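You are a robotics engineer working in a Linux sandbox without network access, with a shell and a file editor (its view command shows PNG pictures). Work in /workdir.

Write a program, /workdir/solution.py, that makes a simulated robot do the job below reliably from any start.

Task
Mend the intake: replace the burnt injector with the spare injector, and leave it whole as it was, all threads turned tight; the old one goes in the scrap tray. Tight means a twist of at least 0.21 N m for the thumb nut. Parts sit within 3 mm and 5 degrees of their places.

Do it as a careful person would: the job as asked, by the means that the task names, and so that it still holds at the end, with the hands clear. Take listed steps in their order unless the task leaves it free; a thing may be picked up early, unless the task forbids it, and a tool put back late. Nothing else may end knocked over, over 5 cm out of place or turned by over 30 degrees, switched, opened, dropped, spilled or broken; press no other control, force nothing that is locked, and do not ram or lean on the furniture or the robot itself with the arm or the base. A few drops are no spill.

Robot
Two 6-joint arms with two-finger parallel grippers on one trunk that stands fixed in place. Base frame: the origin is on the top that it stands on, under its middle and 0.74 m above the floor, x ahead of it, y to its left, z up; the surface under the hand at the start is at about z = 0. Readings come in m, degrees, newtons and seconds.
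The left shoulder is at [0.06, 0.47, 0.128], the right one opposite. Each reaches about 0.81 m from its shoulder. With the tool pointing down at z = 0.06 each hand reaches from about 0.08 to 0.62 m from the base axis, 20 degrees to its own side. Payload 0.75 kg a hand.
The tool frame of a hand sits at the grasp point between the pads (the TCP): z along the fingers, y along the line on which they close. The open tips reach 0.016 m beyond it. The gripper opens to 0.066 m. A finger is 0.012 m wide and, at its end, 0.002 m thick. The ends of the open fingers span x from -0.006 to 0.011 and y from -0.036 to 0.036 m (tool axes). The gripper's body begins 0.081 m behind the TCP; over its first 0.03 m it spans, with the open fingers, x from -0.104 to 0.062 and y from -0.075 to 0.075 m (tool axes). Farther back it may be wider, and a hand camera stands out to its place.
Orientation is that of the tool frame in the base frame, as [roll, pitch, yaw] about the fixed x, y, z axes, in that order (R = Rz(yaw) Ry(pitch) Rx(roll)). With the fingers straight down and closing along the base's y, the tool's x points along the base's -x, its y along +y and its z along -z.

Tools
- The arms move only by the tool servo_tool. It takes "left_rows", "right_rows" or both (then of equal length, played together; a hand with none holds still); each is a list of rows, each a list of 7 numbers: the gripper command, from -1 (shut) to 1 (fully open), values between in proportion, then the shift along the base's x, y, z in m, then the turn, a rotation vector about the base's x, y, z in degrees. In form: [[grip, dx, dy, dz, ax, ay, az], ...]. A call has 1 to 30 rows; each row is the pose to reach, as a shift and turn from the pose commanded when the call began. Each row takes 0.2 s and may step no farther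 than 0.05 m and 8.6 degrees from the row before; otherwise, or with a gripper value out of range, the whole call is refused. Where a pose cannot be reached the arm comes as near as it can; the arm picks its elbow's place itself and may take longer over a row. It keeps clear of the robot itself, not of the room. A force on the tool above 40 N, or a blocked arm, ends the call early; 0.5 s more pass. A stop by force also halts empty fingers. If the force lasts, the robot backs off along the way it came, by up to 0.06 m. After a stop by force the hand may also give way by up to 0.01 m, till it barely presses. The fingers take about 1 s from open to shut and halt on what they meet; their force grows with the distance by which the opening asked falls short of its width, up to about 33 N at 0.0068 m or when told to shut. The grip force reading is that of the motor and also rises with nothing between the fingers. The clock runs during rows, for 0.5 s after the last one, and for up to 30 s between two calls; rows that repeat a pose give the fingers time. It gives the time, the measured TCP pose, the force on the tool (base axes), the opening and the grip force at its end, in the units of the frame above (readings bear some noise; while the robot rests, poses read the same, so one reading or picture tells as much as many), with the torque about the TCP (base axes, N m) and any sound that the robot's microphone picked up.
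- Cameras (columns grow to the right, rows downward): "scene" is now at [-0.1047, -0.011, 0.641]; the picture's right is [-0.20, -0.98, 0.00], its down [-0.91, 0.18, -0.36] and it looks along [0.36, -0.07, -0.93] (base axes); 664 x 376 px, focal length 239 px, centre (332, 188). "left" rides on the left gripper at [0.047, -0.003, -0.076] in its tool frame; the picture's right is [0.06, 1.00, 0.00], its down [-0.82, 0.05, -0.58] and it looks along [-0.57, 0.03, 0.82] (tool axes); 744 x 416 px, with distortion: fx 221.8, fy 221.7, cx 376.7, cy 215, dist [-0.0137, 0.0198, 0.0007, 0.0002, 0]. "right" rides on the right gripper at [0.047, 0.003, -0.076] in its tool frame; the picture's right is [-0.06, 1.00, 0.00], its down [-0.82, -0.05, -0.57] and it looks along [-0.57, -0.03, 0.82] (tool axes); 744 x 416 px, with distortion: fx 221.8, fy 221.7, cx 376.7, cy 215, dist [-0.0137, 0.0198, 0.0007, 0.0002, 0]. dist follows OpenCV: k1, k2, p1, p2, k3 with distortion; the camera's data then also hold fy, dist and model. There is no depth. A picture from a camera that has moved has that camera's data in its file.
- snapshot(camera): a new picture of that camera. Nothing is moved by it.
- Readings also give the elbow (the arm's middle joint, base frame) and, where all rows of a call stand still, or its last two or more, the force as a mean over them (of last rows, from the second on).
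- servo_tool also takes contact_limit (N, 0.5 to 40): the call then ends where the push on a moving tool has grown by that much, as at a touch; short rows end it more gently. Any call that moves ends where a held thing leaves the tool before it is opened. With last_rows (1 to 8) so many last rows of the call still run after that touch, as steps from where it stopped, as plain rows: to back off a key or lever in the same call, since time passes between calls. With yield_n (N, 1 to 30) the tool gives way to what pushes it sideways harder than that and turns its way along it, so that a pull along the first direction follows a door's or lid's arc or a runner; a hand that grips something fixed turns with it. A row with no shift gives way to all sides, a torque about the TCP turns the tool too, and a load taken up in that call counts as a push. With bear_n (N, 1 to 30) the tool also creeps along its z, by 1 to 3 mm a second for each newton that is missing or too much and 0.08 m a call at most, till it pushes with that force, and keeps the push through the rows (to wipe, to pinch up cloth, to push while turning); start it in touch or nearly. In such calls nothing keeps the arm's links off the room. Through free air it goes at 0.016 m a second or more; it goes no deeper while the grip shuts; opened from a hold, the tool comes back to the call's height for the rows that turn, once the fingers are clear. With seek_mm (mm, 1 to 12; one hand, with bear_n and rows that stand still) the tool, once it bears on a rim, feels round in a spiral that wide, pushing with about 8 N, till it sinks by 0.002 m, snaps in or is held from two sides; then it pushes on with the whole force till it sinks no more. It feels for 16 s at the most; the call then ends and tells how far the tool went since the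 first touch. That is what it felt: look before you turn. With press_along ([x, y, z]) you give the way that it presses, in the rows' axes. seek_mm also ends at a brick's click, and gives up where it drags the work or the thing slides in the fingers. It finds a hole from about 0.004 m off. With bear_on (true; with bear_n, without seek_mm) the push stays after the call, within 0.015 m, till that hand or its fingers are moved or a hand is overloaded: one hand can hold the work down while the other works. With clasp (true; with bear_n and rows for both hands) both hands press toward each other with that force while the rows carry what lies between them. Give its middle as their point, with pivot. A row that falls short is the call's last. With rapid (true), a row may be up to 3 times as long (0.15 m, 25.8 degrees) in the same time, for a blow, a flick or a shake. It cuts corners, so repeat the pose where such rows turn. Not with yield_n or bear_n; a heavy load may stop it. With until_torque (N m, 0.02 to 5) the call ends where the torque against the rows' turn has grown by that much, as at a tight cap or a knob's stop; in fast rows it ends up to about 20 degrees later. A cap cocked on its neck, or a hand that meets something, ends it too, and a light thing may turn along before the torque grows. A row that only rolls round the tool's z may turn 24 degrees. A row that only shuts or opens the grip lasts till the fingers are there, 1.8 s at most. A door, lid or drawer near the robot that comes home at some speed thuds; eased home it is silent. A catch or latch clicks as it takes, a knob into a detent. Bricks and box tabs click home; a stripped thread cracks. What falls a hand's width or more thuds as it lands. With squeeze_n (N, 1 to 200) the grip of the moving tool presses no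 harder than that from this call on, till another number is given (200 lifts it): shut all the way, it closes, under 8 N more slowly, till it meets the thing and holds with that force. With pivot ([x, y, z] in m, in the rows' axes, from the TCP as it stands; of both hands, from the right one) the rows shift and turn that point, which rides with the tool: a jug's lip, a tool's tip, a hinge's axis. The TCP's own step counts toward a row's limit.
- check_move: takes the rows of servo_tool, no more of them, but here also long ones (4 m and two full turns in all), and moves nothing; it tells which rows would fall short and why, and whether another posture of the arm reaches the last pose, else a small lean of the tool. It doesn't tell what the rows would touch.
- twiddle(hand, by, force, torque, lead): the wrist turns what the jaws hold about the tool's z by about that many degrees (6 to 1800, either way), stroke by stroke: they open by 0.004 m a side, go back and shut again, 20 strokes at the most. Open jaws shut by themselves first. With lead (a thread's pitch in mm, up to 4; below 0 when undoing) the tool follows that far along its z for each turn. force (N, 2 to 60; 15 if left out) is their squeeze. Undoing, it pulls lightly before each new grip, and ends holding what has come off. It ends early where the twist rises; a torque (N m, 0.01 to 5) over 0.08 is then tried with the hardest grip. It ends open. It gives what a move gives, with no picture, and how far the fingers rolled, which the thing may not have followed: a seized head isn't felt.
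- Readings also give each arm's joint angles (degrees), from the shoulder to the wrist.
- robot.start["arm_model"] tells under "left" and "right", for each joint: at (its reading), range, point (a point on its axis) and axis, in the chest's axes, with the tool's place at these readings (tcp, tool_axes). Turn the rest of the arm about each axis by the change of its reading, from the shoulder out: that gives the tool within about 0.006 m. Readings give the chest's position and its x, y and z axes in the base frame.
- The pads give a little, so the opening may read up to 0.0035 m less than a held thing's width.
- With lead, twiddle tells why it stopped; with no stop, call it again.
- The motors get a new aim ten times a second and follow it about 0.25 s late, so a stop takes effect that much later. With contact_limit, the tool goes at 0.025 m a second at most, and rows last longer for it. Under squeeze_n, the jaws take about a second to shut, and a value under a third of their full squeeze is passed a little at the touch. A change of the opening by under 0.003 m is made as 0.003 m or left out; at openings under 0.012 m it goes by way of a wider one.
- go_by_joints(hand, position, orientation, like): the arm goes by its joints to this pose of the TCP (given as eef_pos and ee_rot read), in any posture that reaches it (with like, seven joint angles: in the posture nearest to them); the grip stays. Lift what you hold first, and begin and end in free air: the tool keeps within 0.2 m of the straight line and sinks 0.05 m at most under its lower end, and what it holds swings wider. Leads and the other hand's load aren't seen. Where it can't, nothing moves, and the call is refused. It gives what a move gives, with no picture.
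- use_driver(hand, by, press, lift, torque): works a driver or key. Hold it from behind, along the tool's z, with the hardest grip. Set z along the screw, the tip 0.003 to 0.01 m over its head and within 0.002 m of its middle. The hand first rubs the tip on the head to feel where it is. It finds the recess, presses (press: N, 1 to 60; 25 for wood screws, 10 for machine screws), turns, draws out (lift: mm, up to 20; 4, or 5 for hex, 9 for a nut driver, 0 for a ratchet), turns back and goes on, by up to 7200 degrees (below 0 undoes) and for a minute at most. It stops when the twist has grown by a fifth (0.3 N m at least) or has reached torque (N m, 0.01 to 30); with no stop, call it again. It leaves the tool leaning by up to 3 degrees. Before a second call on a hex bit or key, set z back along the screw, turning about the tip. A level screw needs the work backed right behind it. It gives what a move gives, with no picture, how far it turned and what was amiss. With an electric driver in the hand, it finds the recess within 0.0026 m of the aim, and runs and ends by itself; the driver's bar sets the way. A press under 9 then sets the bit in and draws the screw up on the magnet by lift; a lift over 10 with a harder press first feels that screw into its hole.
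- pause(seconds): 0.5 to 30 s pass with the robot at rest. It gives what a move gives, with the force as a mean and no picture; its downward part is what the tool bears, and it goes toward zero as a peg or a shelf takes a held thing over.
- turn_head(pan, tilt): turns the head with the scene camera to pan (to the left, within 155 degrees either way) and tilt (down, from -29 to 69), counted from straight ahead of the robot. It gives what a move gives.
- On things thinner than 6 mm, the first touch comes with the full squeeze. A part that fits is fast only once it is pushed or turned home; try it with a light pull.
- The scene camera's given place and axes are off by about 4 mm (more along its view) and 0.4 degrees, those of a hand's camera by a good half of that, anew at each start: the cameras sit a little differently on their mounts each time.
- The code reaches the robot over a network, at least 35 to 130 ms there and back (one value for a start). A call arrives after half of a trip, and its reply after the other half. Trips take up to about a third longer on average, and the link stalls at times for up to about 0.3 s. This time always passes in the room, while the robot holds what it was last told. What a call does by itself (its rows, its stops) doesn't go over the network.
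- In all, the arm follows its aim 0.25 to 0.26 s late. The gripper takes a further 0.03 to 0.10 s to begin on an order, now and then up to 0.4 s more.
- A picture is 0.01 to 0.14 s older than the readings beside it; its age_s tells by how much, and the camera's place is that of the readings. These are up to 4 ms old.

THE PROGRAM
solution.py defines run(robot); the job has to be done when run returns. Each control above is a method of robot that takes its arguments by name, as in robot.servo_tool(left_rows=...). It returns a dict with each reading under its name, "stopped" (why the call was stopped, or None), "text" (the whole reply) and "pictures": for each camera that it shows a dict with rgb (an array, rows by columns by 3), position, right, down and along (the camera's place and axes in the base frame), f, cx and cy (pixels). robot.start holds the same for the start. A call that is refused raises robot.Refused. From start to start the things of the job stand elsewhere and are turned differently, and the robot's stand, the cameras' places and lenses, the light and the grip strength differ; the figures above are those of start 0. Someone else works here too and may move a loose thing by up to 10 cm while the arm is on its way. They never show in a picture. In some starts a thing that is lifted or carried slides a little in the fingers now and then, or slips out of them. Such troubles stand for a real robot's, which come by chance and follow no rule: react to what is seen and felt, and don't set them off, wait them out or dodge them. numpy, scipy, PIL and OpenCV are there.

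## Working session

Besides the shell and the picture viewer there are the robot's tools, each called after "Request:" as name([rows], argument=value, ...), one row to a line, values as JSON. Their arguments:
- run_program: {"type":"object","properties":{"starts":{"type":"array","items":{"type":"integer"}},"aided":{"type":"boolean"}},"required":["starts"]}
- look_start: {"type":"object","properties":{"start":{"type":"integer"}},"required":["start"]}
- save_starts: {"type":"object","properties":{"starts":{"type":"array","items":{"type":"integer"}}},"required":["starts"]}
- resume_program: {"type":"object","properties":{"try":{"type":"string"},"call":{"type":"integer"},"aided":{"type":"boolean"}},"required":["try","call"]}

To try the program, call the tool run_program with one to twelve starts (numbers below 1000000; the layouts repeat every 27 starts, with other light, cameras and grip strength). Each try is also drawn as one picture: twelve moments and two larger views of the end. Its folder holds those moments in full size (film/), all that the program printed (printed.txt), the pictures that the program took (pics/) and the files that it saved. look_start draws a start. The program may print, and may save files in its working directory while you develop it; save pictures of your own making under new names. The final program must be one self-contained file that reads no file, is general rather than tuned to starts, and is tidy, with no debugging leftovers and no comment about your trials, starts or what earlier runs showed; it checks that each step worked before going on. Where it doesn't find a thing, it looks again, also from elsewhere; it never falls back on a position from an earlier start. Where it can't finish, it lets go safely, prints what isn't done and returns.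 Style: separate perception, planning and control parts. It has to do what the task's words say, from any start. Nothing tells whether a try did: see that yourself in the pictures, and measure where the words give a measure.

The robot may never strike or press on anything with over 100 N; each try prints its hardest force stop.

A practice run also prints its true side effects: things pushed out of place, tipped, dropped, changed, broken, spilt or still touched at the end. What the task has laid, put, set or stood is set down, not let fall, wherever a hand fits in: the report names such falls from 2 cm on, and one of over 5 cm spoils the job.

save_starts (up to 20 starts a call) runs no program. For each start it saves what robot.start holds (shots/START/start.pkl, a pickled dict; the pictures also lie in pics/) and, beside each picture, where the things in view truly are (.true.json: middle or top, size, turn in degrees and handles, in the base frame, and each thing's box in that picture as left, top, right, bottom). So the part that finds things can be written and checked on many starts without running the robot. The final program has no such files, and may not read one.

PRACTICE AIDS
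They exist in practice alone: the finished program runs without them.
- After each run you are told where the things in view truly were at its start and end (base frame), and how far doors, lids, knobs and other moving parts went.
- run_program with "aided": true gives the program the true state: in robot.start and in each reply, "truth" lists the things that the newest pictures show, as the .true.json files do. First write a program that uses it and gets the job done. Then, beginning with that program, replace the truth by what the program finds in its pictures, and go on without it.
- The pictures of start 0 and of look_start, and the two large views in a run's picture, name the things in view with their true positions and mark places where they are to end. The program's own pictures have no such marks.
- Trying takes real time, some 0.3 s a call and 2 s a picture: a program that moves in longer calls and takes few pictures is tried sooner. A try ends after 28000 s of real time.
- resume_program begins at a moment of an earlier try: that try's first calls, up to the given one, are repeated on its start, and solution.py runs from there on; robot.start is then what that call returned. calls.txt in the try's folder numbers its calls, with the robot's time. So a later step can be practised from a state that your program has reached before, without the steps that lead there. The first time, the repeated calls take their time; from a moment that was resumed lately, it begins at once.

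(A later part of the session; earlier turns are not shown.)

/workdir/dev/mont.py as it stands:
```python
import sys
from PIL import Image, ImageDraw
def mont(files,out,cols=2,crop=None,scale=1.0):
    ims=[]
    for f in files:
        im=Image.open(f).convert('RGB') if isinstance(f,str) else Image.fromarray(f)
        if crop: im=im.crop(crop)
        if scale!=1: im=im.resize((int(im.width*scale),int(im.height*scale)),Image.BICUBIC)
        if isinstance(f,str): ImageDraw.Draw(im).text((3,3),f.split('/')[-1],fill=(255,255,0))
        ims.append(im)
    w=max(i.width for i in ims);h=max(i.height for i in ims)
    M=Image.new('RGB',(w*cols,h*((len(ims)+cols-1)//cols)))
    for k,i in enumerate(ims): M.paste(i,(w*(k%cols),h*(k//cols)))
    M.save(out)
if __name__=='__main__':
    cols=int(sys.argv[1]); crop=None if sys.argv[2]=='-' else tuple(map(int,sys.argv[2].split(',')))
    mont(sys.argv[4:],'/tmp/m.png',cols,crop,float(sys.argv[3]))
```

```bash
cd /workdir/dev; cat src/40_arm.py src/50_calib.py src/60_control.py; cat b.sh dbg.py
```

```text
# ======================================================================================
# Planning, part 1: the arms' kinematics
# ======================================================================================

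MOVING_JOINTS = [0, 1, 3, 4, 5, 6]


def about_z(angle):
    c, s = np.cos(np.radians(angle)), np.sin(np.radians(angle))
    return np.array([[c, -s, 0], [s, c, 0], [0, 0, 1]])


def about_y(angle):
    c, s = np.cos(np.radians(angle)), np.sin(np.radians(angle))
    return np.array([[c, 0, s], [0, 1, 0], [-s, 0, c]])


class Linkage:
    """An arm with waist, shoulder, elbow and a three-joint wrist, measured from its model."""

    def __init__(self, model, chest):
        points, at = np.array(model["point"]) + chest, np.array(model["at"])
        self.side = float(np.sign(model["axis"][0][2]))
        self.shoulder, elbow, wrist = points[1], points[3], points[5]
        self.upper, self.fore = norm(elbow - self.shoulder), norm(wrist - elbow)
        self.hand = norm(np.array(model["tcp"]) + chest - wrist)
        upper_arm = about_z(-self.side * at[0]) @ (elbow - self.shoulder)
        self.crook = float(np.degrees(np.arctan2(upper_arm[0], upper_arm[2]))) - at[1]
        self.limits = np.array(model["range"])[MOVING_JOINTS]

    def forward(self, q):
        """The tool's pose, and the places of elbow and wrist."""
        waist = about_z(self.side * q[0])
        elbow = self.shoulder + self.upper * (waist @ about_y(q[1] + self.crook))[:, 2]
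        forearm = waist @ about_y(q[1] + q[2])
        wrist = elbow + self.fore * forearm[:, 2]
        axes = forearm @ about_z(self.side * q[3]) @ about_y(q[4]) @ about_z(self.side * q[5])
        return pose(wrist + self.hand * axes[:, 2], axes), elbow, wrist

    def solve(self, tool):
        """Joint angles (elbow up, wrist bent down) for a tool pose, or None beyond reach."""
        reach = tool[:3, 3] - self.hand * tool[:3, 2] - self.shoulder
        span = norm(reach)
        if not 0.1 < span < self.upper + self.fore:
            return None
        bend = np.arccos((span ** 2 - self.upper ** 2 - self.fore ** 2) / (2 * self.upper * self.fore))
        lean = np.arctan2(norm(reach[:2]), reach[2])
        lean -= np.arctan2(self.fore * np.sin(bend), self.upper + self.fore * np.cos(bend))
        waist, shoulder, elbow = heading(reach), np.degrees(lean) - self.crook, np.degrees(bend) + self.crook
        rest = (about_z(waist) @ about_y(shoulder + elbow)).T @ tool[:3, :3]
        roll, spin = heading(rest[:2, 2]), heading([-rest[2, 0], rest[2, 1]])
        pitch = np.degrees(np.arccos(np.clip(rest[2, 2], -1, 1)))
        return np.array([self.side * waist, shoulder, elbow, self.side * roll, pitch, self.side * spin])

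    def jacobian(self, q):
        """The tool's shift (m) and turn (degrees) for one degree of each joint."""
        tool = self.forward(q)[0]
        return np.column_stack([np.concatenate(difference(self.forward(q + 1e-3 * e)[0], tool)) / 1e-3
                                for e in np.eye(6)])


# ======================================================================================
# Perception, part 3: where a hand truly is
# ======================================================================================

class HandEstimate:
    """A Kalman filter on what lies between an arm's readings and its true pose.

    Its state: six joint offsets (degrees), the arm's stand against the intake (x, y in mm and a
    turn), and a passing residue at the tool (shift in mm and turn) that fades as the arm moves.
    """

    LASTING = np.array([1.5, 1.2, 1.5, 3.0, 3.5, 2.0, 3.0, 3.0, 0.7])
    PASSING = np.array([1.2, 1.2, 1.2, 0.45, 0.45, 0.45])

    def __init__(self, linkage, centre):
        self.linkage, self.centre = linkage, centre
        self.state = np.zeros(15)
        self.covariance = np.diag(np.r_[self.LASTING, self.PASSING] ** 2)
        self.joints = None

    def tool(self, joints, state=None):
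        state = self.state if state is None else state
        tool = self.linkage.forward(joints + state[:6])[0]
        tool = shifted(turn_about(self.centre, state[8] * Z), np.r_[state[6:8], 0] * MM) @ tool
        return pose(tool[:3, 3] + state[9:12] * MM, rotation(state[12:]) @ tool[:3, :3])

    def joints_for(self, tool):
        """The joint readings at which the hand is truly at that pose, or None beyond reach."""
        state = self.state
        tool = pose(tool[:3, 3] - state[9:12] * MM, rotation(-state[12:]) @ tool[:3, :3])
        tool = inverse(shifted(turn_about(self.centre, state[8] * Z), np.r_[state[6:8], 0] * MM)) @ tool
        joints = self.linkage.solve(tool)
        return None if joints is None else joints - state[:6]

    def age(self, joints, least=0.15):
        """Let the residue fade by how far the arm has come since the last look."""
        moved = 99.0 if self.joints is None else norm((joints - self.joints) * [1, 1, 1, 1, 0.5, 0.2])
        kept = np.exp(-least - moved / 25.0)
        fade = np.r_[np.ones(9), np.full(6, kept)]
        self.state, self.joints = self.state * fade, joints
        self.covariance = self.covariance * np.outer(fade, fade)
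        self.covariance[9:, 9:] += np.diag((1 - kept ** 2) * self.PASSING ** 2)

    def spread(self, joints, widen=1.0):
        """A root of the covariance, and for each of its columns how the room seems to move."""
        root = np.linalg.cholesky(self.covariance) * widen
        tool, rows = self.tool(joints), []
        for column in root.T:
            change = tool @ inverse(self.tool(joints, self.state + 0.01 * column))
            rows.append(np.r_[change[:3, 3], np.radians(rotation_vector(change))] / 0.01)
        return root, np.array(rows)

    def absorb(self, root, match):
        self.state = self.state + root @ match.amounts
        self.covariance = root @ np.linalg.inv(match.information) @ root.T + 1e-6 * np.eye(15)


# ======================================================================================
# Control: one arm with its hand and camera
# ======================================================================================

FULL_OPENING = 0.066


class Drive:
    """Tracks the pose that an arm is commanded to, and how far its joints lag behind that.

    A joint comes to rest short of its command by a sag, plus a dead band against its last
    direction. A Kalman filter learns both, and any error in the commanded pose, from free moves.
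    """

    BAND = np.array([0.27, 0.55, 0.5, 0.25, 0.25, 0.35])
    SAG = np.array([0.1, 0.4, 0.5, 0.3, 0.3, 0.15])

    def __init__(self, linkage, joints):
        self.linkage, self.joints = linkage, joints
        self.sag, self.band = np.zeros(6), self.BAND.copy()
        self.covariance = np.diag(np.r_[np.zeros(6), self.SAG, 0.35 * self.BAND] ** 2)
        self.restart(joints)
        self.aim[:3, :3] = np.diag([-1.0, 1.0, -1.0])
        self.covariance[3:6, 3:6] = np.eye(3) * 0.02 ** 2

    def restart(self, joints):
        """Begin anew where the robot itself has changed the command."""
        self.aim = self.linkage.forward(joints)[0]
        self.covariance[:6, :] = self.covariance[:, :6] = 0
        self.covariance[:6, :6] = np.diag([4.0, 4.0, 5.0, 1.0, 1.0, 0.6]) ** 2

    def aimed_joints(self, joints):
        shift, turn = difference(self.aim, self.linkage.forward(joints)[0])
        solved = self.linkage.solve(self.aim)
        if solved is None:
            return joints + np.linalg.lstsq(self.linkage.jacobian(joints), np.r_[shift, turn], rcond=1e-4)[0]
        return joints + wrap(solved - joints)

    def strain(self, joints):
        return self.aimed_joints(joints) - joints - self.sag

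    def learn(self, joints, direction):
        """Take in where the joints came to rest; direction is -1 to 1, and 0 where one stood still."""
        kept = np.exp(-0.002 - norm((joints - self.joints)[1:5]) / 90.0)
        fade = np.r_[np.ones(6), np.full(6, kept), np.ones(6)]
        self.joints, self.sag = joints, self.sag * kept
        growth = np.r_[np.full(3, 0.02), np.full(3, 0.002), np.sqrt(1 - kept ** 2) * self.SAG,
                       (0.02 + 0.2 * np.sqrt(1 - kept ** 2)) * self.BAND]
        self.covariance = self.covariance * np.outer(fade, fade) + np.diag(growth ** 2)
        to_base = np.eye(6) * MM
        to_base[3:, 3:] = self.aim[:3, :3]
        slopes = np.hstack([-np.linalg.solve(self.linkage.jacobian(joints), to_base), np.eye(6), np.diag(direction)])
        surprise = self.strain(joints) - direction * self.band
        noise = np.diag((0.1 + (1 - np.abs(direction)) * self.band) ** 2)
        if surprise @ np.linalg.solve(slopes @ self.covariance @ slopes.T + noise, surprise) > 60:
            self.covariance[:6, :6] += np.diag([8.0, 8.0, 8.0, 1.5, 1.5, 1.5]) ** 2
        gain = self.covariance @ slopes.T @ np.linalg.inv(slopes @ self.covariance @ slopes.T + noise)
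        change = gain @ surprise
        self.covariance -= gain @ slopes @ self.covariance
        self.aim = pose(self.aim[:3, 3] + change[:3] * MM, self.aim[:3, :3] @ rotation(change[3:6]))
        self.sag += change[6:12]
        self.band = np.clip(self.band + change[12:], 0.2 * self.BAND, 3.5 * self.BAND)


class Arm:
    """Moves one arm to true poses, and looks through its camera."""

    def __init__(self, robot, hand, centre):
        self.robot, self.hand, self.reading = robot, hand, robot.start
        self.linkage = Linkage(robot.start["arm_model"][hand], np.array(robot.start["chest position"]))
        self.estimate = HandEstimate(self.linkage, centre)
        self.drive = Drive(self.linkage, self.joints)
        self.grip = 1.0
        self.mount = None
        self.held = None

    def read(self, name):
        return np.array(self.reading[f"{self.hand}_{name}"], float)

    @property
    def read_pose(self):
        return pose(self.read("eef_pos"), Rotation.from_euler("xyz", self.read("ee_rot"), degrees=True).as_matrix())

    @property
    def joints(self):
        coarse = self.read("joint angles")[MOVING_JOINTS]
        solved = self.linkage.solve(self.read_pose)
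        return solved if solved is not None and np.abs(solved - coarse).max() < 0.4 else coarse

    @property
    def tool(self):
        return self.estimate.tool(self.joints)

    @property
    def opening(self):
        return float(self.read("opening"))

    def send(self, aims, **options):
        """Play commanded poses as the rows of one call; returns why it stopped, if it did."""
        rows = [[self.grip, *np.concatenate(difference(aim, self.drive.aim)).tolist()] for aim in aims]
        self.reading = self.robot.servo_tool(**{f"{self.hand}_rows": rows}, **options)
        self.drive.aim = aims[-1]
        if self.reading["stopped"]:
            self.drive.restart(self.joints)
        return self.reading["stopped"]

    def command(self, aims, step=0.03, turn=7.0, **options):
        """Command joint angles in turn, with as many rows between them as the limits ask for."""
        rows, last = [], self.drive.aimed_joints(self.joints)
        for aim in aims:
            shift, twist = np.split(self.linkage.jacobian((aim + last) / 2) @ (aim - last), 2)
            rolling = np.abs(aim - last)[:5].max() < 1e-6
            count = int(np.ceil(max(norm(shift) / step, norm(twist) / (22.5 if rolling else turn),
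                                    np.abs(aim - last)[:5].max() / 12, 1e-3)))
            rows += [self.linkage.forward(last + (aim - last) * (k + 1) / count)[0] for k in range(count)]
            last = aim
        per_call = min(30, max(1, int(170 * len(rows) / (1e-6 + sum(
            norm(difference(b, a)[1]) for a, b in zip([self.drive.aim, *rows], rows))))))
        for k in range(0, len(rows), per_call):
            if self.send(rows[k:k + per_call], **options):
                break
        return self.reading["stopped"]

    def follow(self, path, free=True, load=0.0, **options):
        """Go through joint readings, each joint aimed past its goal by its sag and dead band."""
        drive, last, aims = self.drive, self.joints, []
        direction = np.clip(drive.strain(last) / drive.band, -1, 1)
        run = np.zeros(6)
        for joints in path:
            change = joints - last
            direction = np.clip(direction + change / 0.04, -1, 1)
            run = np.where(change * run > 0, run + change, change)
            aims.append(joints + drive.sag + direction * drive.band + load)
            last = joints
        before = self.joints
        if self.command(aims, **options):
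            return self.reading["stopped"]
        if free:
            moved = (np.abs(self.joints - before) > 0.12) | (np.abs(run) > 0.12)
            drive.learn(self.joints, np.where(moved & (np.abs(direction) == 1), direction, 0.0))
        return None

    def line(self, goal, step=0.01, **options):
        start = self.tool
        shift, turn = difference(goal, start)
        count = int(np.ceil(max(norm(shift) / step, norm(turn) / 6.0, 1)))
        path = [self.estimate.joints_for(between(start, goal, (k + 1) / count)) for k in range(count)]
        return self.follow(path, step=max(1.6 * step, 0.012), **options)

    def settle(self, goal, within=0.6 * MM, tilt=0.5, tries=5):
        for k in range(tries):
            shift, turn = difference(goal, self.tool)
            if norm(shift * [1, 1, 0.4]) < within and norm(turn) < tilt:
                return True
            print('  settle', k, shift * 1000, turn)
            self.line(goal)
        return False

    def jaws(self, opening, **options):
        self.grip = float(np.clip(2 * opening / FULL_OPENING - 1, -1, 1))
        self.send([self.drive.aim], **options)

    def picture(self):
        view = View(self.robot.snapshot(camera=self.hand)["pictures"][self.hand])
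        if self.mount is None:
            free = freedom(view.eye, 2 * MM * np.eye(3), 0.2 * np.eye(3))
            match = fit(view, finger_bodies(self.read_pose, self.opening), [], view.eye, free)
            self.mount = inverse(self.read_pose) @ inverse(match.motion) @ view.frame
        view.frame = self.tool @ self.mount
        return view

    def look(self, landmarks, others=()):
        self.estimate.age(self.joints)
        view = self.picture()
        others = [*others, *finger_bodies(self.tool, self.opening)]
        if self.held:
            others.append(Body(self.held.shapes, self.tool @ self.held.frame))
        root, free = self.estimate.spread(self.joints)
        match = fit(view, landmarks, others, view.eye, free)
        before = self.tool
        if match.share > 0.35:
            self.estimate.absorb(root, match)
        view.frame = self.tool @ self.mount
        print('look', round(match.share, 2), match.count, np.round(difference(self.tool, before)[0] * 1000, 1), np.round(difference(self.tool, before)[1], 1))
        return view
cd /workdir/dev; cat src/[1-6]*.py dbg.py $1 > ../solution.py; python3 -c "import ast;ast.parse(open('../solution.py').read())"


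import pickle
np.set_printoptions(suppress=True, linewidth=200, precision=1)
LOG = []
def keep(arm, view, tag):
    LOG.append(dict(tag=tag, rgb=view.rgb, frame=view.frame, focal=view.focal, centre=view.centre, lens=view.lens, tool=arm.tool, opening=arm.opening))
    pickle.dump(LOG, open('log.pkl', 'wb'))
def show(arm, tag, goal=None):
    r = arm.reading
    extra = [l for l in r['text'].split('\n') if l.split(':')[0].split('_')[0].split(' ')[0] not in ('left', 'right', 'chest', 'head', 'time')]
    e = '' if goal is None else 'err %s %s' % (difference(arm.tool, goal)[0] * 1000, difference(arm.tool, goal)[1])
    print(tag, 't', r['time_s'], arm.tool[:3, 3] * 1000, e, 'F', arm.read('wrist_force'), 'Tz', arm.read('torque')[2], 'op', round(arm.opening * 1000, 1), arm.read('finger_force'), 'strain', arm.drive.strain(arm.joints), r['stopped'] or '', extra or '')
def down(yaw): return rotation([0, 0, yaw]) @ np.diag([-1., 1, -1])
```

```bash
cd /workdir/dev; cat e8.py e9.py tf.py tfa.sh lay.py sheet.py; python3 lay.py 2>/dev/null | head -60
```

```text
def run(robot):
    F=pose((.12,.05,0)); a=Arm(robot,'left',F[:3,3])
    intake=Body(INTAKE,F); nut=Body(NUT,F@pose((0,-.036,.128))); cap=Body(CAP,F@pose((0,0,.121))); old=Body(injector(BROWN),F@pose((0,0,.066)))
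    S=[]; send=a.send
    def logged(aims,**o):
        before=a.drive.aim.copy(); r=send(aims,**o); S.append(dict(q=a.joints,before=before,aim=aims[-1].copy(),F=a.read('wrist_force'),T=a.read('torque'),stop=r,held=a.held is not None,t=a.reading['time_s'])); pickle.dump(S,open('s.pkl','wb')); return r
    a.send=logged
    a.picture()
    def at(p,yaw): return F@pose(p,down(yaw))
    def look(L,tag): keep(a,a.look(L),tag)
    def tr(n): return [(t['centre'],t['yaw'],t['tilt']) for t in a.reading.get('truth',[]) if n in t['name']]
    def roll(by): a.command([a.drive.aimed_joints(a.joints)+[0,0,0,0,0,by]])
    def settle(g): a.settle(g,1*MM,.6,2)
    def lower(g,n,step=.003,lim=.002):
        for k in range(n):
            g=shifted(g,-step*Z); a.line(g,.1,free=False); show(a,'in',g)
            if a.tool[2,3]-g[2,3]>lim: break
    L=[intake,nut,cap,old]
    a.line(at((0,0,.26),-45),.03); look(L,'high')
    g=at((0,-.036,.19),-200); a.line(g); look(L,'n0'); settle(g); a.jaws(.04)
    g=at((0,-.036,.162),-200); a.line(g,.006); settle(g)
    for k in range(10):
        a.jaws(0); roll(270)
        if k==9: break
        a.jaws(.038); g=shifted(g,.00075*Z); roll(-270); settle(g)
    a.held=Body(NUT,inverse(a.tool)@shifted(nut.frame,.007*Z))
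    a.line(shifted(a.tool,.03*Z)); roll(-110); look([intake,cap,old],'up'); print(tr('nut'))
    a.line(at((0,.19,.2),-45),.03)
    a.line(at((0,.19,.09),-45),.02); look([intake,cap,old],'rest')
    h=a.held.frame[2,3]
    g=at((0,.19,.024+h),-45); a.line(g); settle(g); lower(g,7)
    a.jaws(.04); a.held=None; a.line(shifted(a.tool,.05*Z)); print(tr('nut'))
    # cap
    a.line(at((0,.15,.2),-90),.03); a.line(at((0,0,.18),-90),.03); look([intake,cap,old],'cap'); a.jaws(.036)
    g=at((0,.002,.143),-90); a.line(g,.006); settle(g); a.jaws(0)
    a.held=Body(CAP,inverse(a.tool)@cap.frame); g=a.tool
    a.line(shifted(g,.04*Z),.005); look([intake,old],'capoff')
    a.line(at((-.08,.2,.18),-90),.03); g=at((-.08,.2,.03),-90); a.line(g,.02); look([intake,old],'park'); lower(g,5)
    a.jaws(.036); a.held=None; a.line(shifted(a.tool,.04*Z)); look([intake,old],'parked'); print(tr('cap'))
    a.line(at((-.08,.2,.19),-90),.03)
    for yaw in (-180,-90,0):
        a.line(at((0,0,.17),yaw),.03); look([intake,old],'old%d'%yaw)
    g=at((0,0,.122),0); a.line(g,.006); settle(g); look([intake,old],'atold'); a.jaws(0); show(a,'shut',g)
    a.held=Body(old.shapes,inverse(a.tool)@old.frame); g=a.tool
    for k in range(14):
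        a.line(shifted(g,.002*(k+1)*Z),.1,free=False); show(a,'pull',g); print(tr('burnt'))
        if a.tool[2,3]-g[2,3]>.016: break
    a.line(shifted(g,.04*Z)); look([intake],'oldout'); print(tr('burnt'))
    a.line(at((0,.1,.2),-45),.03); g=at((0,.25,.085),-45); a.line(shifted(g,.1*Z),.03); a.line(g,.02); look([intake],'rest2'); settle(g); lower(g,9)
    a.jaws(.036); a.held=None; a.line(shifted(a.tool,.04*Z)); look([intake],'parked'); print(tr('burnt'))
    a.line(shifted(a.tool,.08*Z),.03)
    for yaw in (-180,-90,0):
        a.line(at((0,0,.16),yaw),.03); look([intake],'bore%d'%yaw)
    for yaw in (0,-90,-180):
        a.line(at((.068,.128,.16),yaw),.03); a.line(at((.068,.128,.1),yaw),.03); look([intake],'spare%d'%yaw)
def run(robot):
    st=pickle.load(open('/workdir/shots/4/start.pkl','rb')); robot.start=dict(robot.start); robot.start['arm_model']=st['arm_model']
    F=pose((.12,.05,0)); a=Arm(robot,'left',F[:3,3]); a.drive.restart(a.joints); a.grip=2*.036/.066-1
    intake=Body(INTAKE,F); nut=Body(NUT,F@pose((0,.19,.004))); cap=Body(CAP,pose((.0408,.247,0))); sp=Body(SPARE,upright((.1912,.1718,0),-63))
    a.picture()
    def at(p,yaw): return F@pose(p,down(yaw))
    def look(L,tag): v=a.look(L); keep(a,v,tag); return v
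    def tr(n): return [(t['centre'],t['yaw'],t['tilt']) for t in a.reading.get('truth',[]) if n in t['name']]
    def roll(by,turn=7,**o):
        q=a.drive.aimed_joints(a.joints); n=int(np.ceil(abs(by)/turn)); return a.command([q+[0,0,0,0,0,by*(k+1)/n] for k in range(n)],**o)
    def settle(g): a.settle(g,.8*MM,.6,3)
    def lower(g,n,step=.003,lim=.002,name=''):
        for k in range(n):
            g=shifted(g,-step*Z); a.line(g,.1,free=False); show(a,'in',g); print(tr(name)) if name else 0
            if a.tool[2,3]-g[2,3]>lim: break
        a.line(shifted(a.tool,.0002*Z),free=False); show(a,'unload')
    def place(v,b,name):
        p=apply(b.frame,[0,0,.02]); m=fit(v,[b],[intake,*finger_bodies(a.tool,a.opening)],p,freedom(p,[4*MM*X,4*MM*Y,.5*MM*Z],[8*Z])); b.frame=m.motion@b.frame; print('fit',name,m.share,b.frame[:3,3]*1000,heading(b.frame[:,0]))
    def inhand(v):
        T=a.tool; b=Body(a.held.shapes,T@a.held.frame); p=apply(T,[.0027,0,.011]); x,y,z=T[:3,:3].T
        m=fit(v,[b],[intake,*finger_bodies(T,a.opening)],p,freedom(p,[1.5*MM*x,.3*MM*y,1.5*MM*z],[.5*x,3*y,3*z])); a.held.frame=inverse(T)@m.motion@b.frame
        w=T@a.held.frame; print('inhand',round(m.share,2),m.amounts,w[:3,3]*1000,rotation_vector(w))
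    r=robot.go_by_joints(hand='left',position=[.12,.09,.22],orientation=[180,0,180]); a.reading=r; print(r['text'])
    a.drive.aim=pose((.12,.09,.22),down(0)); a.drive.covariance[:6,:6]=np.eye(6)*.02**2; show(a,'gbj')
    look([intake],'h'); a.line(at((0,.05,.2),-90),.03); look([intake],'h')
    G=pose((.0027,0,.057),down(0))
    g=sp.frame@G; a.line(shifted(g,.1*Z),.03); a.line(shifted(g,.04*Z),.02); place(look([intake],'sp'),sp,'spare')
    g=sp.frame@G; settle(shifted(g,.03*Z)); a.line(g,.006); settle(g); place(look([intake],'sp'),sp,'spare'); a.jaws(0); show(a,'shut',g); print(tr('spare'))
    a.held=Body(SPARE,inverse(a.tool)@sp.frame); a.line(shifted(a.tool,.04*Z)); inhand(look([intake],'held')); print(tr('spare'))
    a.line(shifted(a.tool,.07*Z),.02)
    def over(p): return F@pose(p)@inverse(a.held.frame)
    a.line(over((0,0,.115)),.02); inhand(look([intake],'over')); a.line(over((0,0,.092))); inhand(look([intake],'over')); g=over((0,0,.092)); settle(g); print(tr('spare'))
    lower(g,11,name='spare'); a.jaws(.03); a.held=None; print(tr('spare')); a.line(shifted(a.tool,.04*Z)); sp.frame=F@pose((0,0,.066)); place(look([intake],'seated'),sp,'spare'); print(tr('spare'))
    a.line(shifted(a.tool,.03*Z)); a.jaws(.04)
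    G=pose((0,.0027,.022),down(-90)); g=cap.frame@G
    a.line(shifted(g,.17*Z),.03); a.line(shifted(g,.04*Z),.02); place(look([intake],'cap'),cap,'cap'); g=cap.frame@G; settle(shifted(g,.025*Z)); a.line(g,.006); settle(g); a.jaws(0); show(a,'shut',g)
    a.held=Body(CAP,inverse(a.tool)@cap.frame); a.line(shifted(a.tool,.04*Z)); inhand(look([intake],'held')); print(tr('cap'))
    a.line(shifted(a.tool,.13*Z),.02); a.line(over((0,0,.16)),.02); inhand(look([intake,sp],'over')); a.line(over((0,0,.142))); inhand(look([intake,sp],'over')); g=over((0,0,.142)); settle(g); print(tr('cap'))
    lower(g,9,name='cap'); a.jaws(.034); a.held=None; a.line(shifted(a.tool,.04*Z)); cap.frame=F@pose((0,0,.121)); place(look([intake,sp],'seated'),cap,'cap'); print(tr('cap'),tr('spare'))
    a.jaws(.044); G=pose((0,.0027,.034),down(-90)); g=nut.frame@G
    a.line(shifted(g,.15*Z),.03); a.line(shifted(g,.04*Z),.02); place(look([intake],'nut'),nut,'nut'); g=nut.frame@pose((0,0,.034),down(-90)); g[:3,:3]=down(-90); a.line(g,.006); settle(g); a.jaws(0); show(a,'shut',g)
    a.held=Body(NUT,inverse(a.tool)@upright(nut.frame[:3,3])); a.line(shifted(a.tool,.04*Z)); inhand(look([intake],'held')); print(tr('nut'))
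    def overn(z): return F@upright((0,-.036,z),150)@inverse(a.held.frame)
    a.line(shifted(a.tool,.12*Z),.02); a.line(overn(.16),.02); inhand(look([intake,sp,cap],'over')); a.line(overn(.143)); inhand(look([intake,sp,cap],'over')); g=overn(.143); settle(g); print(tr('nut'),a.joints)
    lower(g,6,.002,name='nut')
    a.line(shifted(a.tool,-.002*Z),free=False)
    roll(-270,20); show(a,'turned'); print(tr('nut'))
    z=a.tool[2,3]; a.line(shifted(a.tool,.004*Z),free=False); show(a,'pull'); print(a.tool[2,3]-z,tr('nut')); a.line(shifted(a.tool,-.0005*Z),free=False)
    a.jaws(.038); a.held=None; print(tr('nut'))
import sys,pickle,time,glob,os
for f in sorted(glob.glob('/workdir/dev/src/[1-3]*.py')): exec(open(f).read())
from lay import truth
np.set_printoptions(suppress=True,precision=1,linewidth=200)
def err(s,T,sym=360):
    if s is None: return 'NONE'
    if T is None: return '? %s %.0f c%.2f s%.2f'%(s.frame[:2,3]*1000,heading(s.frame[:,0]),s.colour,s.share)
    d=norm((s.frame[:3,3]-T[:3,3])[:2])*1000; a=(heading(s.frame[:,0])-heading(T[:,0])+sym/2)%sym-sym/2
    return '%5.1f %5.1f c%.2f s%.2f%s'%(d,a,s.colour,s.share,' !!' if d>15 or abs(a)>25 else '')
for i in map(int,sys.argv[1:]):
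    t0=time.time(); st=pickle.load(open(f'/workdir/shots/{i}/start.pkl','rb')); t=truth(i); v=View(st['pictures']['scene'])
    n=t['thumb nut']; F=upright([*n['centre'][:2],0],n['yaw']+90)@pose((0,.036,0)); T=t['intake scrap']; L=t.get('injector change leaflet'); S=t['spare injector']
    known=[Body(MAST,np.eye(4)),Body(ARM_FOOT,pose((.06,.47,0))),Body(ARM_FOOT,pose((.06,-.47,0)))]
    tray=Thing('tray',TRAY,[((0,0,.03),RED)]); intake=Thing('intake',INTAKE,[((-.032,.046,.012),RED),((0,-.036,.157),BRASS)])
    leaf=Thing('l',LEAFLET,[((x,y,z),PAPER) for x in (-.1,0,.1) for y,z in ((-.05,.08),(.03,0))]); sp=Thing('s',injector(YELLOW,(140,140,140)),[((-.004,0,.04),YELLOW)],[np.eye(4),tipped(9.8,90*X),tipped(9.8,-90*X)])
    out=[]; R=Region(Finder(v,known).bench_places()); G=lambda p:0.
    s=Finder(v,known).find(tray,R,G); out.append(err(s,upright([*T['top'][:2],0],T['yaw']),180))
    if s: known.append(Body(TRAY,s.frame))
    s=Finder(v,known).find(intake,R,G); out.append(err(s,F))
    if s: known+=[Body(INTAKE,s.frame),Body(NUT,s.frame@pose((0,-.036,.128))),Body(CAP,s.frame@pose((0,0,.121)))]
    f=Finder(v,known); f.keep_to(R); s=f.find(leaf,R,G); out.append(err(s,L and upright([*L['centre'][:2],0],L['yaw'])))
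    if s: known.append(Body(LEAFLET,s.frame))
    s=Finder(v,known).find(sp,R,G); out.append(err(s,upright([*S['centre'][:2],0],S['yaw']+90)@pose((.007,0,0)))+(' lying' if s and s.frame[2,2]<.5 else ''))
    print('%3d'%i,' | '.join(out),'%.0fs'%(time.time()-t0),flush=True)
export OMP_NUM_THREADS=1 OPENBLAS_NUM_THREADS=1; (python3 tf.py $(seq 0 17) > /tmp/a.txt 2>&1 &  python3 tf.py $(seq 18 27) 30 32 33 37 40 50 51 77 104 > /tmp/b.txt 2>&1; wait); cat /tmp/a.txt /tmp/b.txt
import json,pickle,sys
def truth(i):
    t={}
    for c in ['scene','left','right']:
        for x in json.load(open(f'/workdir/shots/{i}/pics/000_{c}.true.json'))['things']: t[x['name']]=x
    return t
if __name__=='__main__':
  for i in map(int,sys.argv[1:]):
    t=truth(i)
    def f(n):
        if n not in t: return '-'
        x=t[n]; p=x.get('centre',x.get('top')); return '%.3f %.3f %.3f y%4d t%s'%(*p,x['yaw'],x.get('tilt'))
    print(i,i%27,'|N',f('thumb nut'),'|S',f('spare injector'),t['spare injector']['size'],'|T',f('intake scrap'),'|L',f('injector change leaflet'))
import sys,pickle,numpy as np,cv2
sys.path.insert(0,'/workdir/dev')
from mont import mont
def sheet(run,idx=None,crop=(250,20,510,240),scale=1.5,cols=5):
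    L=pickle.load(open(run+'/log.pkl','rb')); ims=[]
    print(list(enumerate(l['tag'] for l in L)))
    for i in (idx or range(len(L))):
        im=L[i]['rgb'][crop[1]:crop[3],crop[0]:crop[2]]
        im=cv2.resize(im,None,fx=scale,fy=scale,interpolation=cv2.INTER_CUBIC)
        cv2.putText(im,'%d %s'%(i,L[i]['tag']),(3,12),0,.45,(255,255,0),1); ims.append(im)
    mont(ims,'/tmp/m.png',min(cols,len(ims)))
if __name__=='__main__':
    import glob
    run=glob.glob('/workdir/runs/%s_*'%sys.argv[1].zfill(3))[0]
    kw=eval('dict(%s)'%(sys.argv[2] if len(sys.argv)>2 else '')); sheet(run,**kw)
```

View /workdir/start0/pics/000_scene.png

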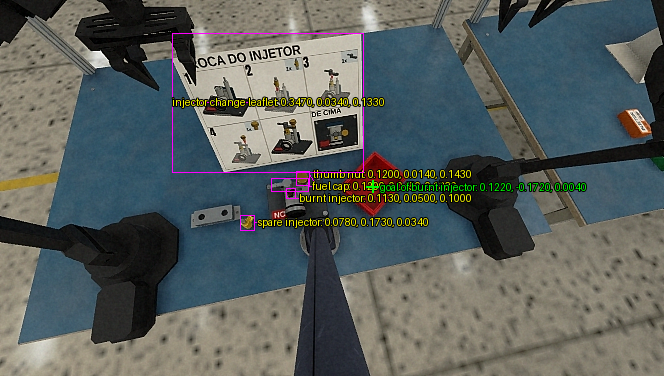

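```bash
cd /workdir/dev; python3 lay.py $(seq 0 26) | sed 's/\[0.0[0-9]*, 0.0[0-9]*, 0.0[0-9]*\]//'; python3 -c "
import pickle,numpy as np
st=pickle.load(open('/workdir/shots/0/start.pkl','rb'));print(st.keys());print(st['arm_model']['left'])"; ls ../runs; cat ../runs/014*/printed.txt | tail -30
```

```text
0 0 |N 0.120 0.014 0.143 y -90 t0 |S 0.078 0.173 0.034 y  44 t0  |T 0.122 -0.172 0.004 y -54 tNone |L 0.347 0.034 0.133 y -90 t0
1 1 |N 0.120 0.014 0.143 y -90 t0 |S 0.192 0.141 0.034 y  30 t0  |T 0.219 -0.203 0.004 y -96 tNone |L 0.383 0.138 0.133 y -75 t0
2 2 |N 0.120 -0.086 0.143 y -90 t0 |S 0.061 0.229 0.034 y -28 t0  |T 0.024 -0.244 0.004 y -51 tNone |L 0.385 -0.115 0.133 y -96 t0
3 3 |N 0.380 0.086 0.143 y  90 t0 |S 0.534 -0.063 0.034 y  57 t0  |T 0.392 0.319 0.004 y  98 tNone |L 0.177 -0.042 0.133 y  90 t0
4 4 |N 0.120 0.014 0.143 y -90 t0 |S 0.188 0.178 0.034 y-153 t0  |T 0.179 -0.149 0.004 y -74 tNone |L 0.430 0.010 0.133 y-106 t0
5 5 |N 0.380 -0.114 0.143 y  90 t0 |S 0.346 -0.319 0.034 y  99 t0  |T 0.404 0.162 0.004 y 101 tNone |L 0.194 -0.148 0.133 y  87 t0
6 6 |N 0.120 -0.086 0.143 y -90 t0 |S 0.125 0.224 0.037 y  12 t0  |T 0.045 -0.216 0.004 y-108 tNone |L 0.369 -0.101 0.133 y -76 t0
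7 7 |N 0.120 0.014 0.143 y -90 t0 |S 0.136 0.142 0.034 y-102 t0  |T 0.103 -0.255 0.004 y -58 tNone |L 0.342 -0.073 0.133 y -97 t0
8 8 |N 0.120 -0.036 0.143 y -90 t0 |S 0.072 0.079 0.034 y  47 t0  |T 0.063 -0.166 0.004 y -79 tNone |L 0.324 0.051 0.133 y -77 t0
9 9 |N 0.120 0.014 0.143 y -90 t0 |S 0.148 0.172 0.034 y 131 t0  |T 0.169 -0.175 0.004 y -87 tNone |L 0.403 0.099 0.133 y -96 t0
10 10 |N 0.030 0.136 0.143 y  90 t0 |S 0.188 0.040 0.034 y -87 t0  |T 0.118 0.255 0.004 y  87 tNone |L -
11 11 |N 0.120 0.014 0.143 y -90 t0 |S 0.241 0.185 0.034 y -39 t0  |T 0.062 -0.206 0.004 y-103 tNone |L 0.294 -0.067 0.133 y -88 t0
12 12 |N 0.120 0.014 0.143 y -90 t0 |S 0.162 0.151 0.034 y  35 t0  |T 0.220 -0.219 0.004 y -88 tNone |L 0.329 0.157 0.133 y -98 t0
13 13 |N 0.030 0.136 0.143 y  90 t0 |S 0.093 0.036 0.034 y -63 t0  |T 0.111 0.254 0.004 y  74 tNone |L -
14 14 |N 0.120 -0.086 0.143 y -90 t0 |S 0.194 0.153 0.034 y 132 t0  |T 0.077 -0.259 0.004 y -99 tNone |L 0.283 -0.149 0.133 y -90 t0
15 15 |N 0.120 0.014 0.143 y -90 t0 |S 0.156 0.313 0.034 y -17 t0  |T 0.118 -0.260 0.004 y-116 tNone |L 0.416 0.034 0.133 y -87 t0
16 16 |N 0.120 -0.086 0.143 y -90 t0 |S 0.214 -0.027 0.034 y 116 t0  |T 0.020 -0.238 0.004 y -62 tNone |L -
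17 17 |N 0.120 0.014 0.143 y -90 t0 |S 0.201 0.042 0.034 y-152 t0  |T 0.114 -0.141 0.004 y -80 tNone |L 0.385 -0.055 0.133 y -97 t0
18 18 |N 0.120 0.014 0.143 y -90 t0 |S 0.009 0.131 0.034 y -41 t0  |T 0.052 -0.163 0.004 y -91 tNone |L 0.357 0.072 0.133 y -75 t0
19 19 |N 0.120 0.014 0.143 y -90 t0 |S 0.147 0.202 0.034 y -52 t0  |T 0.038 -0.206 0.004 y-121 tNone |L 0.389 0.095 0.133 y -77 t0
20 20 |N 0.120 0.014 0.143 y -90 t0 |S 0.127 0.135 0.034 y  69 t0  |T 0.109 -0.209 0.004 y -56 tNone |L 0.360 -0.014 0.133 y -89 t0
21 21 |N 0.120 0.014 0.143 y -90 t0 |S 0.183 0.142 0.034 y 173 t0  |T 0.036 -0.186 0.004 y-115 tNone |L 0.380 -0.079 0.133 y -75 t0
22 22 |N 0.120 -0.086 0.143 y -90 t0 |S 0.017 0.144 0.034 y 168 t0  |T 0.059 -0.241 0.004 y -63 tNone |L 0.356 0.026 0.133 y-104 t0
23 23 |N 0.120 0.064 0.143 y -90 t0 |S 0.168 0.196 0.009 y  47 t90  |T 0.044 -0.171 0.004 y -55 tNone |L -
24 24 |N 0.120 -0.086 0.143 y -90 t0 |S 0.104 0.109 0.037 y-109 t0  |T 0.023 -0.224 0.004 y -75 tNone |L -
25 25 |N 0.120 0.014 0.143 y -90 t0 |S -0.001 0.251 0.034 y 164 t0  |T 0.173 -0.251 0.004 y -59 tNone |L 0.296 0.114 0.133 y -87 t0
26 26 |N 0.120 0.014 0.143 y -90 t0 |S 0.081 0.156 0.034 y-138 t0  |T 0.217 -0.246 0.004 y -81 tNone |L 0.389 0.109 0.133 y -88 t0
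dict_keys(['stopped', 'text', 'time_s', 'left_eef_pos', 'left_ee_rot', 'left_wrist_force', 'left_torque', 'left_opening', 'left_finger_force', 'left_joint angles', 'left_elbow', 'right_eef_pos', 'right_ee_rot', 'right_wrist_force', 'right_torque', 'right_opening', 'right_finger_force', 'right_joint angles', 'right_elbow', 'chest position', 'chest axes', 'head pan, tilt', 'pictures', 'arm_model'])
{'at': [49.17, 1.42, 0.01, 73.03, 0.04, 106.78, 48.98], 'range': [[-175.0, 175.0], [-104.0, 70.0], [0.0, 0.0], [2.0, 178.0], [-175.0, 175.0], [-105.0, 126.0], [-175.0, 175.0]], 'point': [[0.06, 0.47, -0.048], [0.06, 0.47, 0.0], [0.06, 0.47, 0.0], [0.1038, 0.4193, 0.2985], [0.2298, 0.2735, 0.3521], [0.2927, 0.2006, 0.3789], [0.2912, 0.2023, 0.2742]], 'axis': [[0.0, 0.0, -1.0], [0.7567, 0.6538, 0.0], [0.0, 0.0, 0.0], [0.7567, 0.6538, 0.0], [-0.6299, 0.729, -0.2681], [0.7568, 0.6537, -0.0007], [0.0145, -0.0157, 0.9998]], 'slides': [False, False, False, False, False, False, False], 'tcp': [0.2899, 0.2038, 0.1792], 'tool_axes': [[-0.9999, 0.0026, 0.0138], [0.0028, 0.9999, 0.0157], [-0.0137, 0.0157, -0.9998]]}
003_start4
004_start4
006_start31
007_start58
008_start4
009_start4
010_start4
011_start4
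012_start4
013_start4
014_start4
shut t 316.4 [120.  239.4  38.9] err [ 0.1 -1.2  0.9] [-0.5  0.1  0.1] F [-0.1  0.6  0. ] Tz 0.01 op 26.8 33.3 strain [-0.1 -0.3 -0.2 -0.1  0.2  0.1]  
look 0.64 643 [ 0.1  0.8 -0.7] [ 0.1 -0.1  0. ]
inhand 0.77 [ 0.2  0.4 -0.1  0.   0.1 -0.1] [119.9 241.8  44.2] [0.4 0.3 0.2]
[([0.12, 0.24, 0.061], -33.0, 0)]
look 0.58 444 [ 0.2 -1.1 -0.2] [-0.3  0.2  0.1]
inhand 0.63 [-0.1 -0.1  0.1 -0.  -0.   0. ] [118.6  11.9 155.4] [  0.9   0.5 149.8]
look 0.56 449 [-0.2 -0.6  0.3] [-0.1  0.1  0.1]
inhand 0.63 [-0.  -0.2  0.   0.1 -0.   0. ] [121.2  13.4 140.9] [  0.1  -0.6 150.1]
  settle 0 [-1.2  0.9  2.1] [-0.4  0.  -0.1]
  settle 1 [ 0.5 -0.   4.1] [-0.5 -0.3 -0.1]
  settle 2 [ 0.4  1.8 -1.5] [ 0.3 -0.1  0. ]
[([0.12, 0.014, 0.157], 117.0, 1)] [ 84.2  21.7  70.7  -3.9  88.1 142.8]
in t 332.7 [120.6  15.3 175.9] err [ 0.1  0.1 -0.2] [ 0.1 -0.1 -0. ] F [ 0.3 -8.2  0.5] Tz 0.02 op 26.8 32.9 strain [-0.1 -0.8  0.5  0.1 -0.2 -0.2]  
[([0.12, 0.014, 0.156], 117.0, 1)]
in t 333.4 [120.5  15.6 173.6] err [-0.   0.5 -0.4] [ 0.1 -0.1 -0.1] F [ 0.4 -8.7  0.7] Tz 0.0 op 26.8 32.6 strain [-0.3 -0.7  0.4  0.2 -0.2 -0.3]  
[([0.12, 0.014, 0.154], 117.0, 1)]
in t 334.2 [120.5  15.5 170.9] err [-0.   0.4 -1.1] [ 0.3  0.1 -0.1] F [-0.6 -1.5  0.9] Tz -0.06 op 26.8 33.1 strain [-0.2  0.6  0.5  0.1 -0.3  0.3]  
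[([0.12, 0.014, 0.151], 117.0, 1)]
in t 335.1 [120.9  15.7 169.4] err [ 0.4  0.6 -0.7] [ 0.2 -0.   0.1] F [ 0.6 -9.   1.2] Tz -0.05 op 26.8 32.8 strain [-0.1 -0.8  0.5  0.1 -0.3  0.3]  
[([0.12, 0.014, 0.149], 117.0, 0)]
in t 335.9 [120.9  15.7 169.3] err [0.4 0.6 1.3] [ 0.1 -0.1  0.1] F [ 0.6 -9.5  2. ] Tz 0.03 op 26.8 33.1 strain [ 0.1 -0.7  0.7  0.2 -0.5  0.1]  
[([0.12, 0.014, 0.149], 117.0, 0)]
in t 336.6 [120.9  15.8 169.3] err [0.4 0.7 3.3] [-0.1 -0.1  0.1] F [ 0.1 -1.6 10.9] Tz 0.08 op 26.8 33.2 strain [ 0.2  1.   0.7  0.1 -0.5 -0.2]  
[([0.12, 0.014, 0.149], 117.0, 0)]
unload t 337.4 [121.   15.7 169.3]  F [0.  0.8 3.2] Tz 0.12 op 26.8 33.3 strain [ 0.2  0.5  0.3  0.2 -0.3 -0.2]  
turned t 342.1 [118.   14.9 167.9]  F [-0.4 -0.4  6.7] Tz 0.07 op 26.8 33.2 strain [-0.1  0.8  0.6  0.1 -0.1 -0.7]  
[([0.12, 0.014, 0.149], -153.0, 0)]
pull t 343.0 [118.   14.9 168. ]  F [ -0.6   4.7 -14.4] Tz -0.1 op 26.8 32.6 strain [-0.1 -0.3 -1.1  0.1  0.8 -0.1]  
1.2350576771236188e-05 [([0.12, 0.014, 0.149], -154.0, 0)]
[([0.12, 0.014, 0.149], -154.0, 0)]
```

```bash
cd /workdir/dev; cat z2.py; cat ../shots/0/pics/000_scene.true.json | head -80
```

```text
import pickle,cv2,numpy as np,sys
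from mont import mont
ims=[]
for i in map(int,sys.argv[1:]):
    s=pickle.load(open(f'/workdir/shots/{i}/start.pkl','rb')); im=s['pictures']['scene']['rgb'].copy(); cv2.putText(im,str(i),(3,14),0,.5,(255,255,0),1); ims.append(im)
mont(ims,'/tmp/m.png',3)
{"time_s": 0.0, "things": [{"name": "spare injector", "centre": [0.078, 0.173, 0.034], "size": [0.02, 0.034, 0.068], "yaw": 44.0, "tilt": 0, "foot_top_z": [0.0, 0.068], "box": [240, 215, 254, 230]}, {"name": "fuel cap", "centre": [0.12, 0.045, 0.133], "size": [0.082, 0.022, 0.024], "yaw": -90.0, "tilt": 0, "foot_top_z": [0.121, 0.145], "box": [271, 178, 308, 191]}, {"name": "thumb nut", "centre": [0.12, 0.014, 0.143], "size": [0.028, 0.028, 0.031], "yaw": -90.0, "tilt": 0, "foot_top_z": [0.128, 0.159], "box": [296, 171, 309, 185]}, {"name": "burnt injector", "centre": [0.113, 0.05, 0.1], "size": [0.02, 0.034, 0.068], "yaw": -90.0, "tilt": 0, "foot_top_z": [0.066, 0.134], "box": [286, 188, 295, 198]}, {"name": "intake scrap", "top": [0.122, -0.172, 0.004], "size": [0.126, 0.096], "yaw": -54.0}, {"name": "injector change leaflet", "centre": [0.347, 0.034, 0.133], "size": [0.42, 0.193, 0.265], "yaw": -90.0, "tilt": 0, "foot_top_z": [0.0, 0.265], "box": [172, 33, 363, 172]}]}
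```

```bash
cd /workdir/dev; python3 -c "
import pickle,cv2,numpy as np
s=pickle.load(open('/workdir/shots/4/start.pkl','rb'))
im=s['pictures']['scene']['rgb']
cv2.imwrite('/tmp/m.png',cv2.resize(im[10:280,140:460],None,fx=4,fy=4,interpolation=cv2.INTER_CUBIC)[...,::-1])
"; cat mont.py; ls ../runs/014*/ ../runs/014*/pics | head -40
```

```text
import sys
from PIL import Image, ImageDraw
def mont(files,out,cols=2,crop=None,scale=1.0):
    ims=[]
    for f in files:
        im=Image.open(f).convert('RGB') if isinstance(f,str) else Image.fromarray(f)
        if crop: im=im.crop(crop)
        if scale!=1: im=im.resize((int(im.width*scale),int(im.height*scale)),Image.BICUBIC)
        if isinstance(f,str): ImageDraw.Draw(im).text((3,3),f.split('/')[-1],fill=(255,255,0))
        ims.append(im)
    w=max(i.width for i in ims);h=max(i.height for i in ims)
    M=Image.new('RGB',(w*cols,h*((len(ims)+cols-1)//cols)))
    for k,i in enumerate(ims): M.paste(i,(w*(k%cols),h*(k//cols)))
    M.save(out)
if __name__=='__main__':
    cols=int(sys.argv[1]); crop=None if sys.argv[2]=='-' else tuple(map(int,sys.argv[2].split(',')))
    mont(sys.argv[4:],'/tmp/m.png',cols,crop,float(sys.argv[3]))
../runs/014_start4/:
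calls.txt
film
film.png
log.pkl
pics
printed.txt
solution.py

../runs/014_start4/pics:
200_left.json
200_left.png
203_left.json
203_left.png
205_left.json
205_left.png
208_left.json
208_left.png
211_left.json
211_left.png
215_left.json
215_left.png
218_left.json
218_left.png
220_left.json
220_left.png
237_left.json
237_left.png
243_left.json
243_left.png
248_left.json
248_left.png
251_left.json
251_left.png
254_left.json
254_left.png
266_left.json
266_left.png
271_left.json
271_left.png
```

View /tmp/m.png

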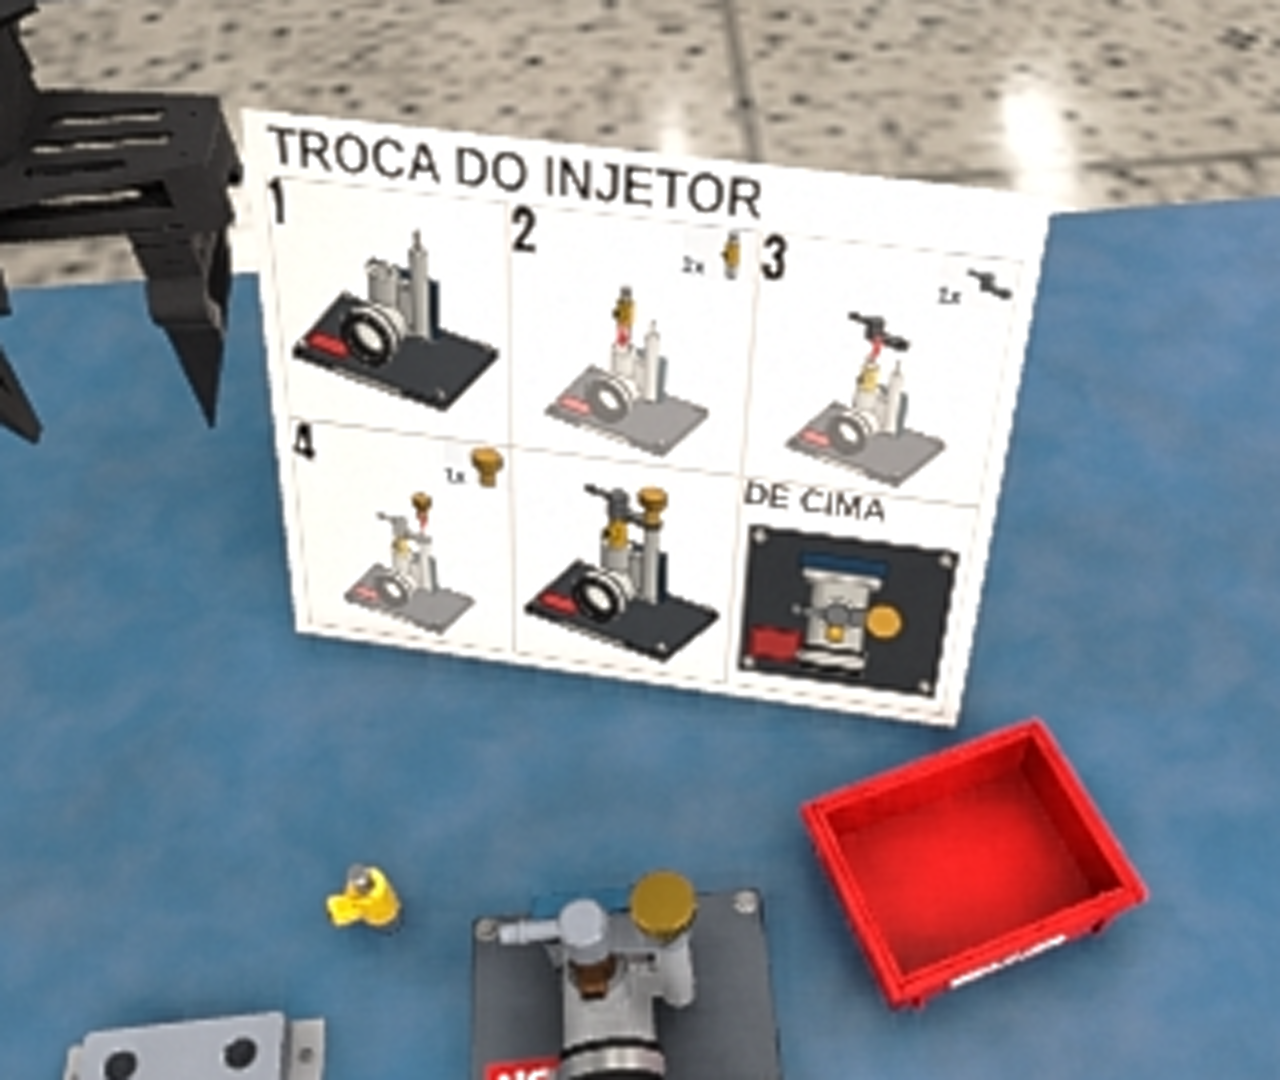

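```bash
cd /workdir/dev; tail -22 ../runs/014_start4/calls.txt | cut -c1-220; grep -n "true\|went\|side" ../runs/014_start4/printed.txt | head
```

```text
239 317.9 s snapshot
240 320.5 s servo_tool
241 326.3 s servo_tool
242 326.4 s snapshot
243 328.4 s servo_tool
244 328.5 s snapshot
245 330.4 s servo_tool
246 331.2 s servo_tool
247 331.9 s servo_tool
248 332.7 s servo_tool
249 333.4 s servo_tool
250 334.2 s servo_tool
251 335.1 s servo_tool
252 335.9 s servo_tool
253 336.6 s servo_tool
254 337.4 s servo_tool
255 338.1 s servo_tool
256 340.3 s servo_tool
257 342.1 s servo_tool
258 343.0 s servo_tool
259 343.8 s servo_tool
260 344.8 s servo_tool
```

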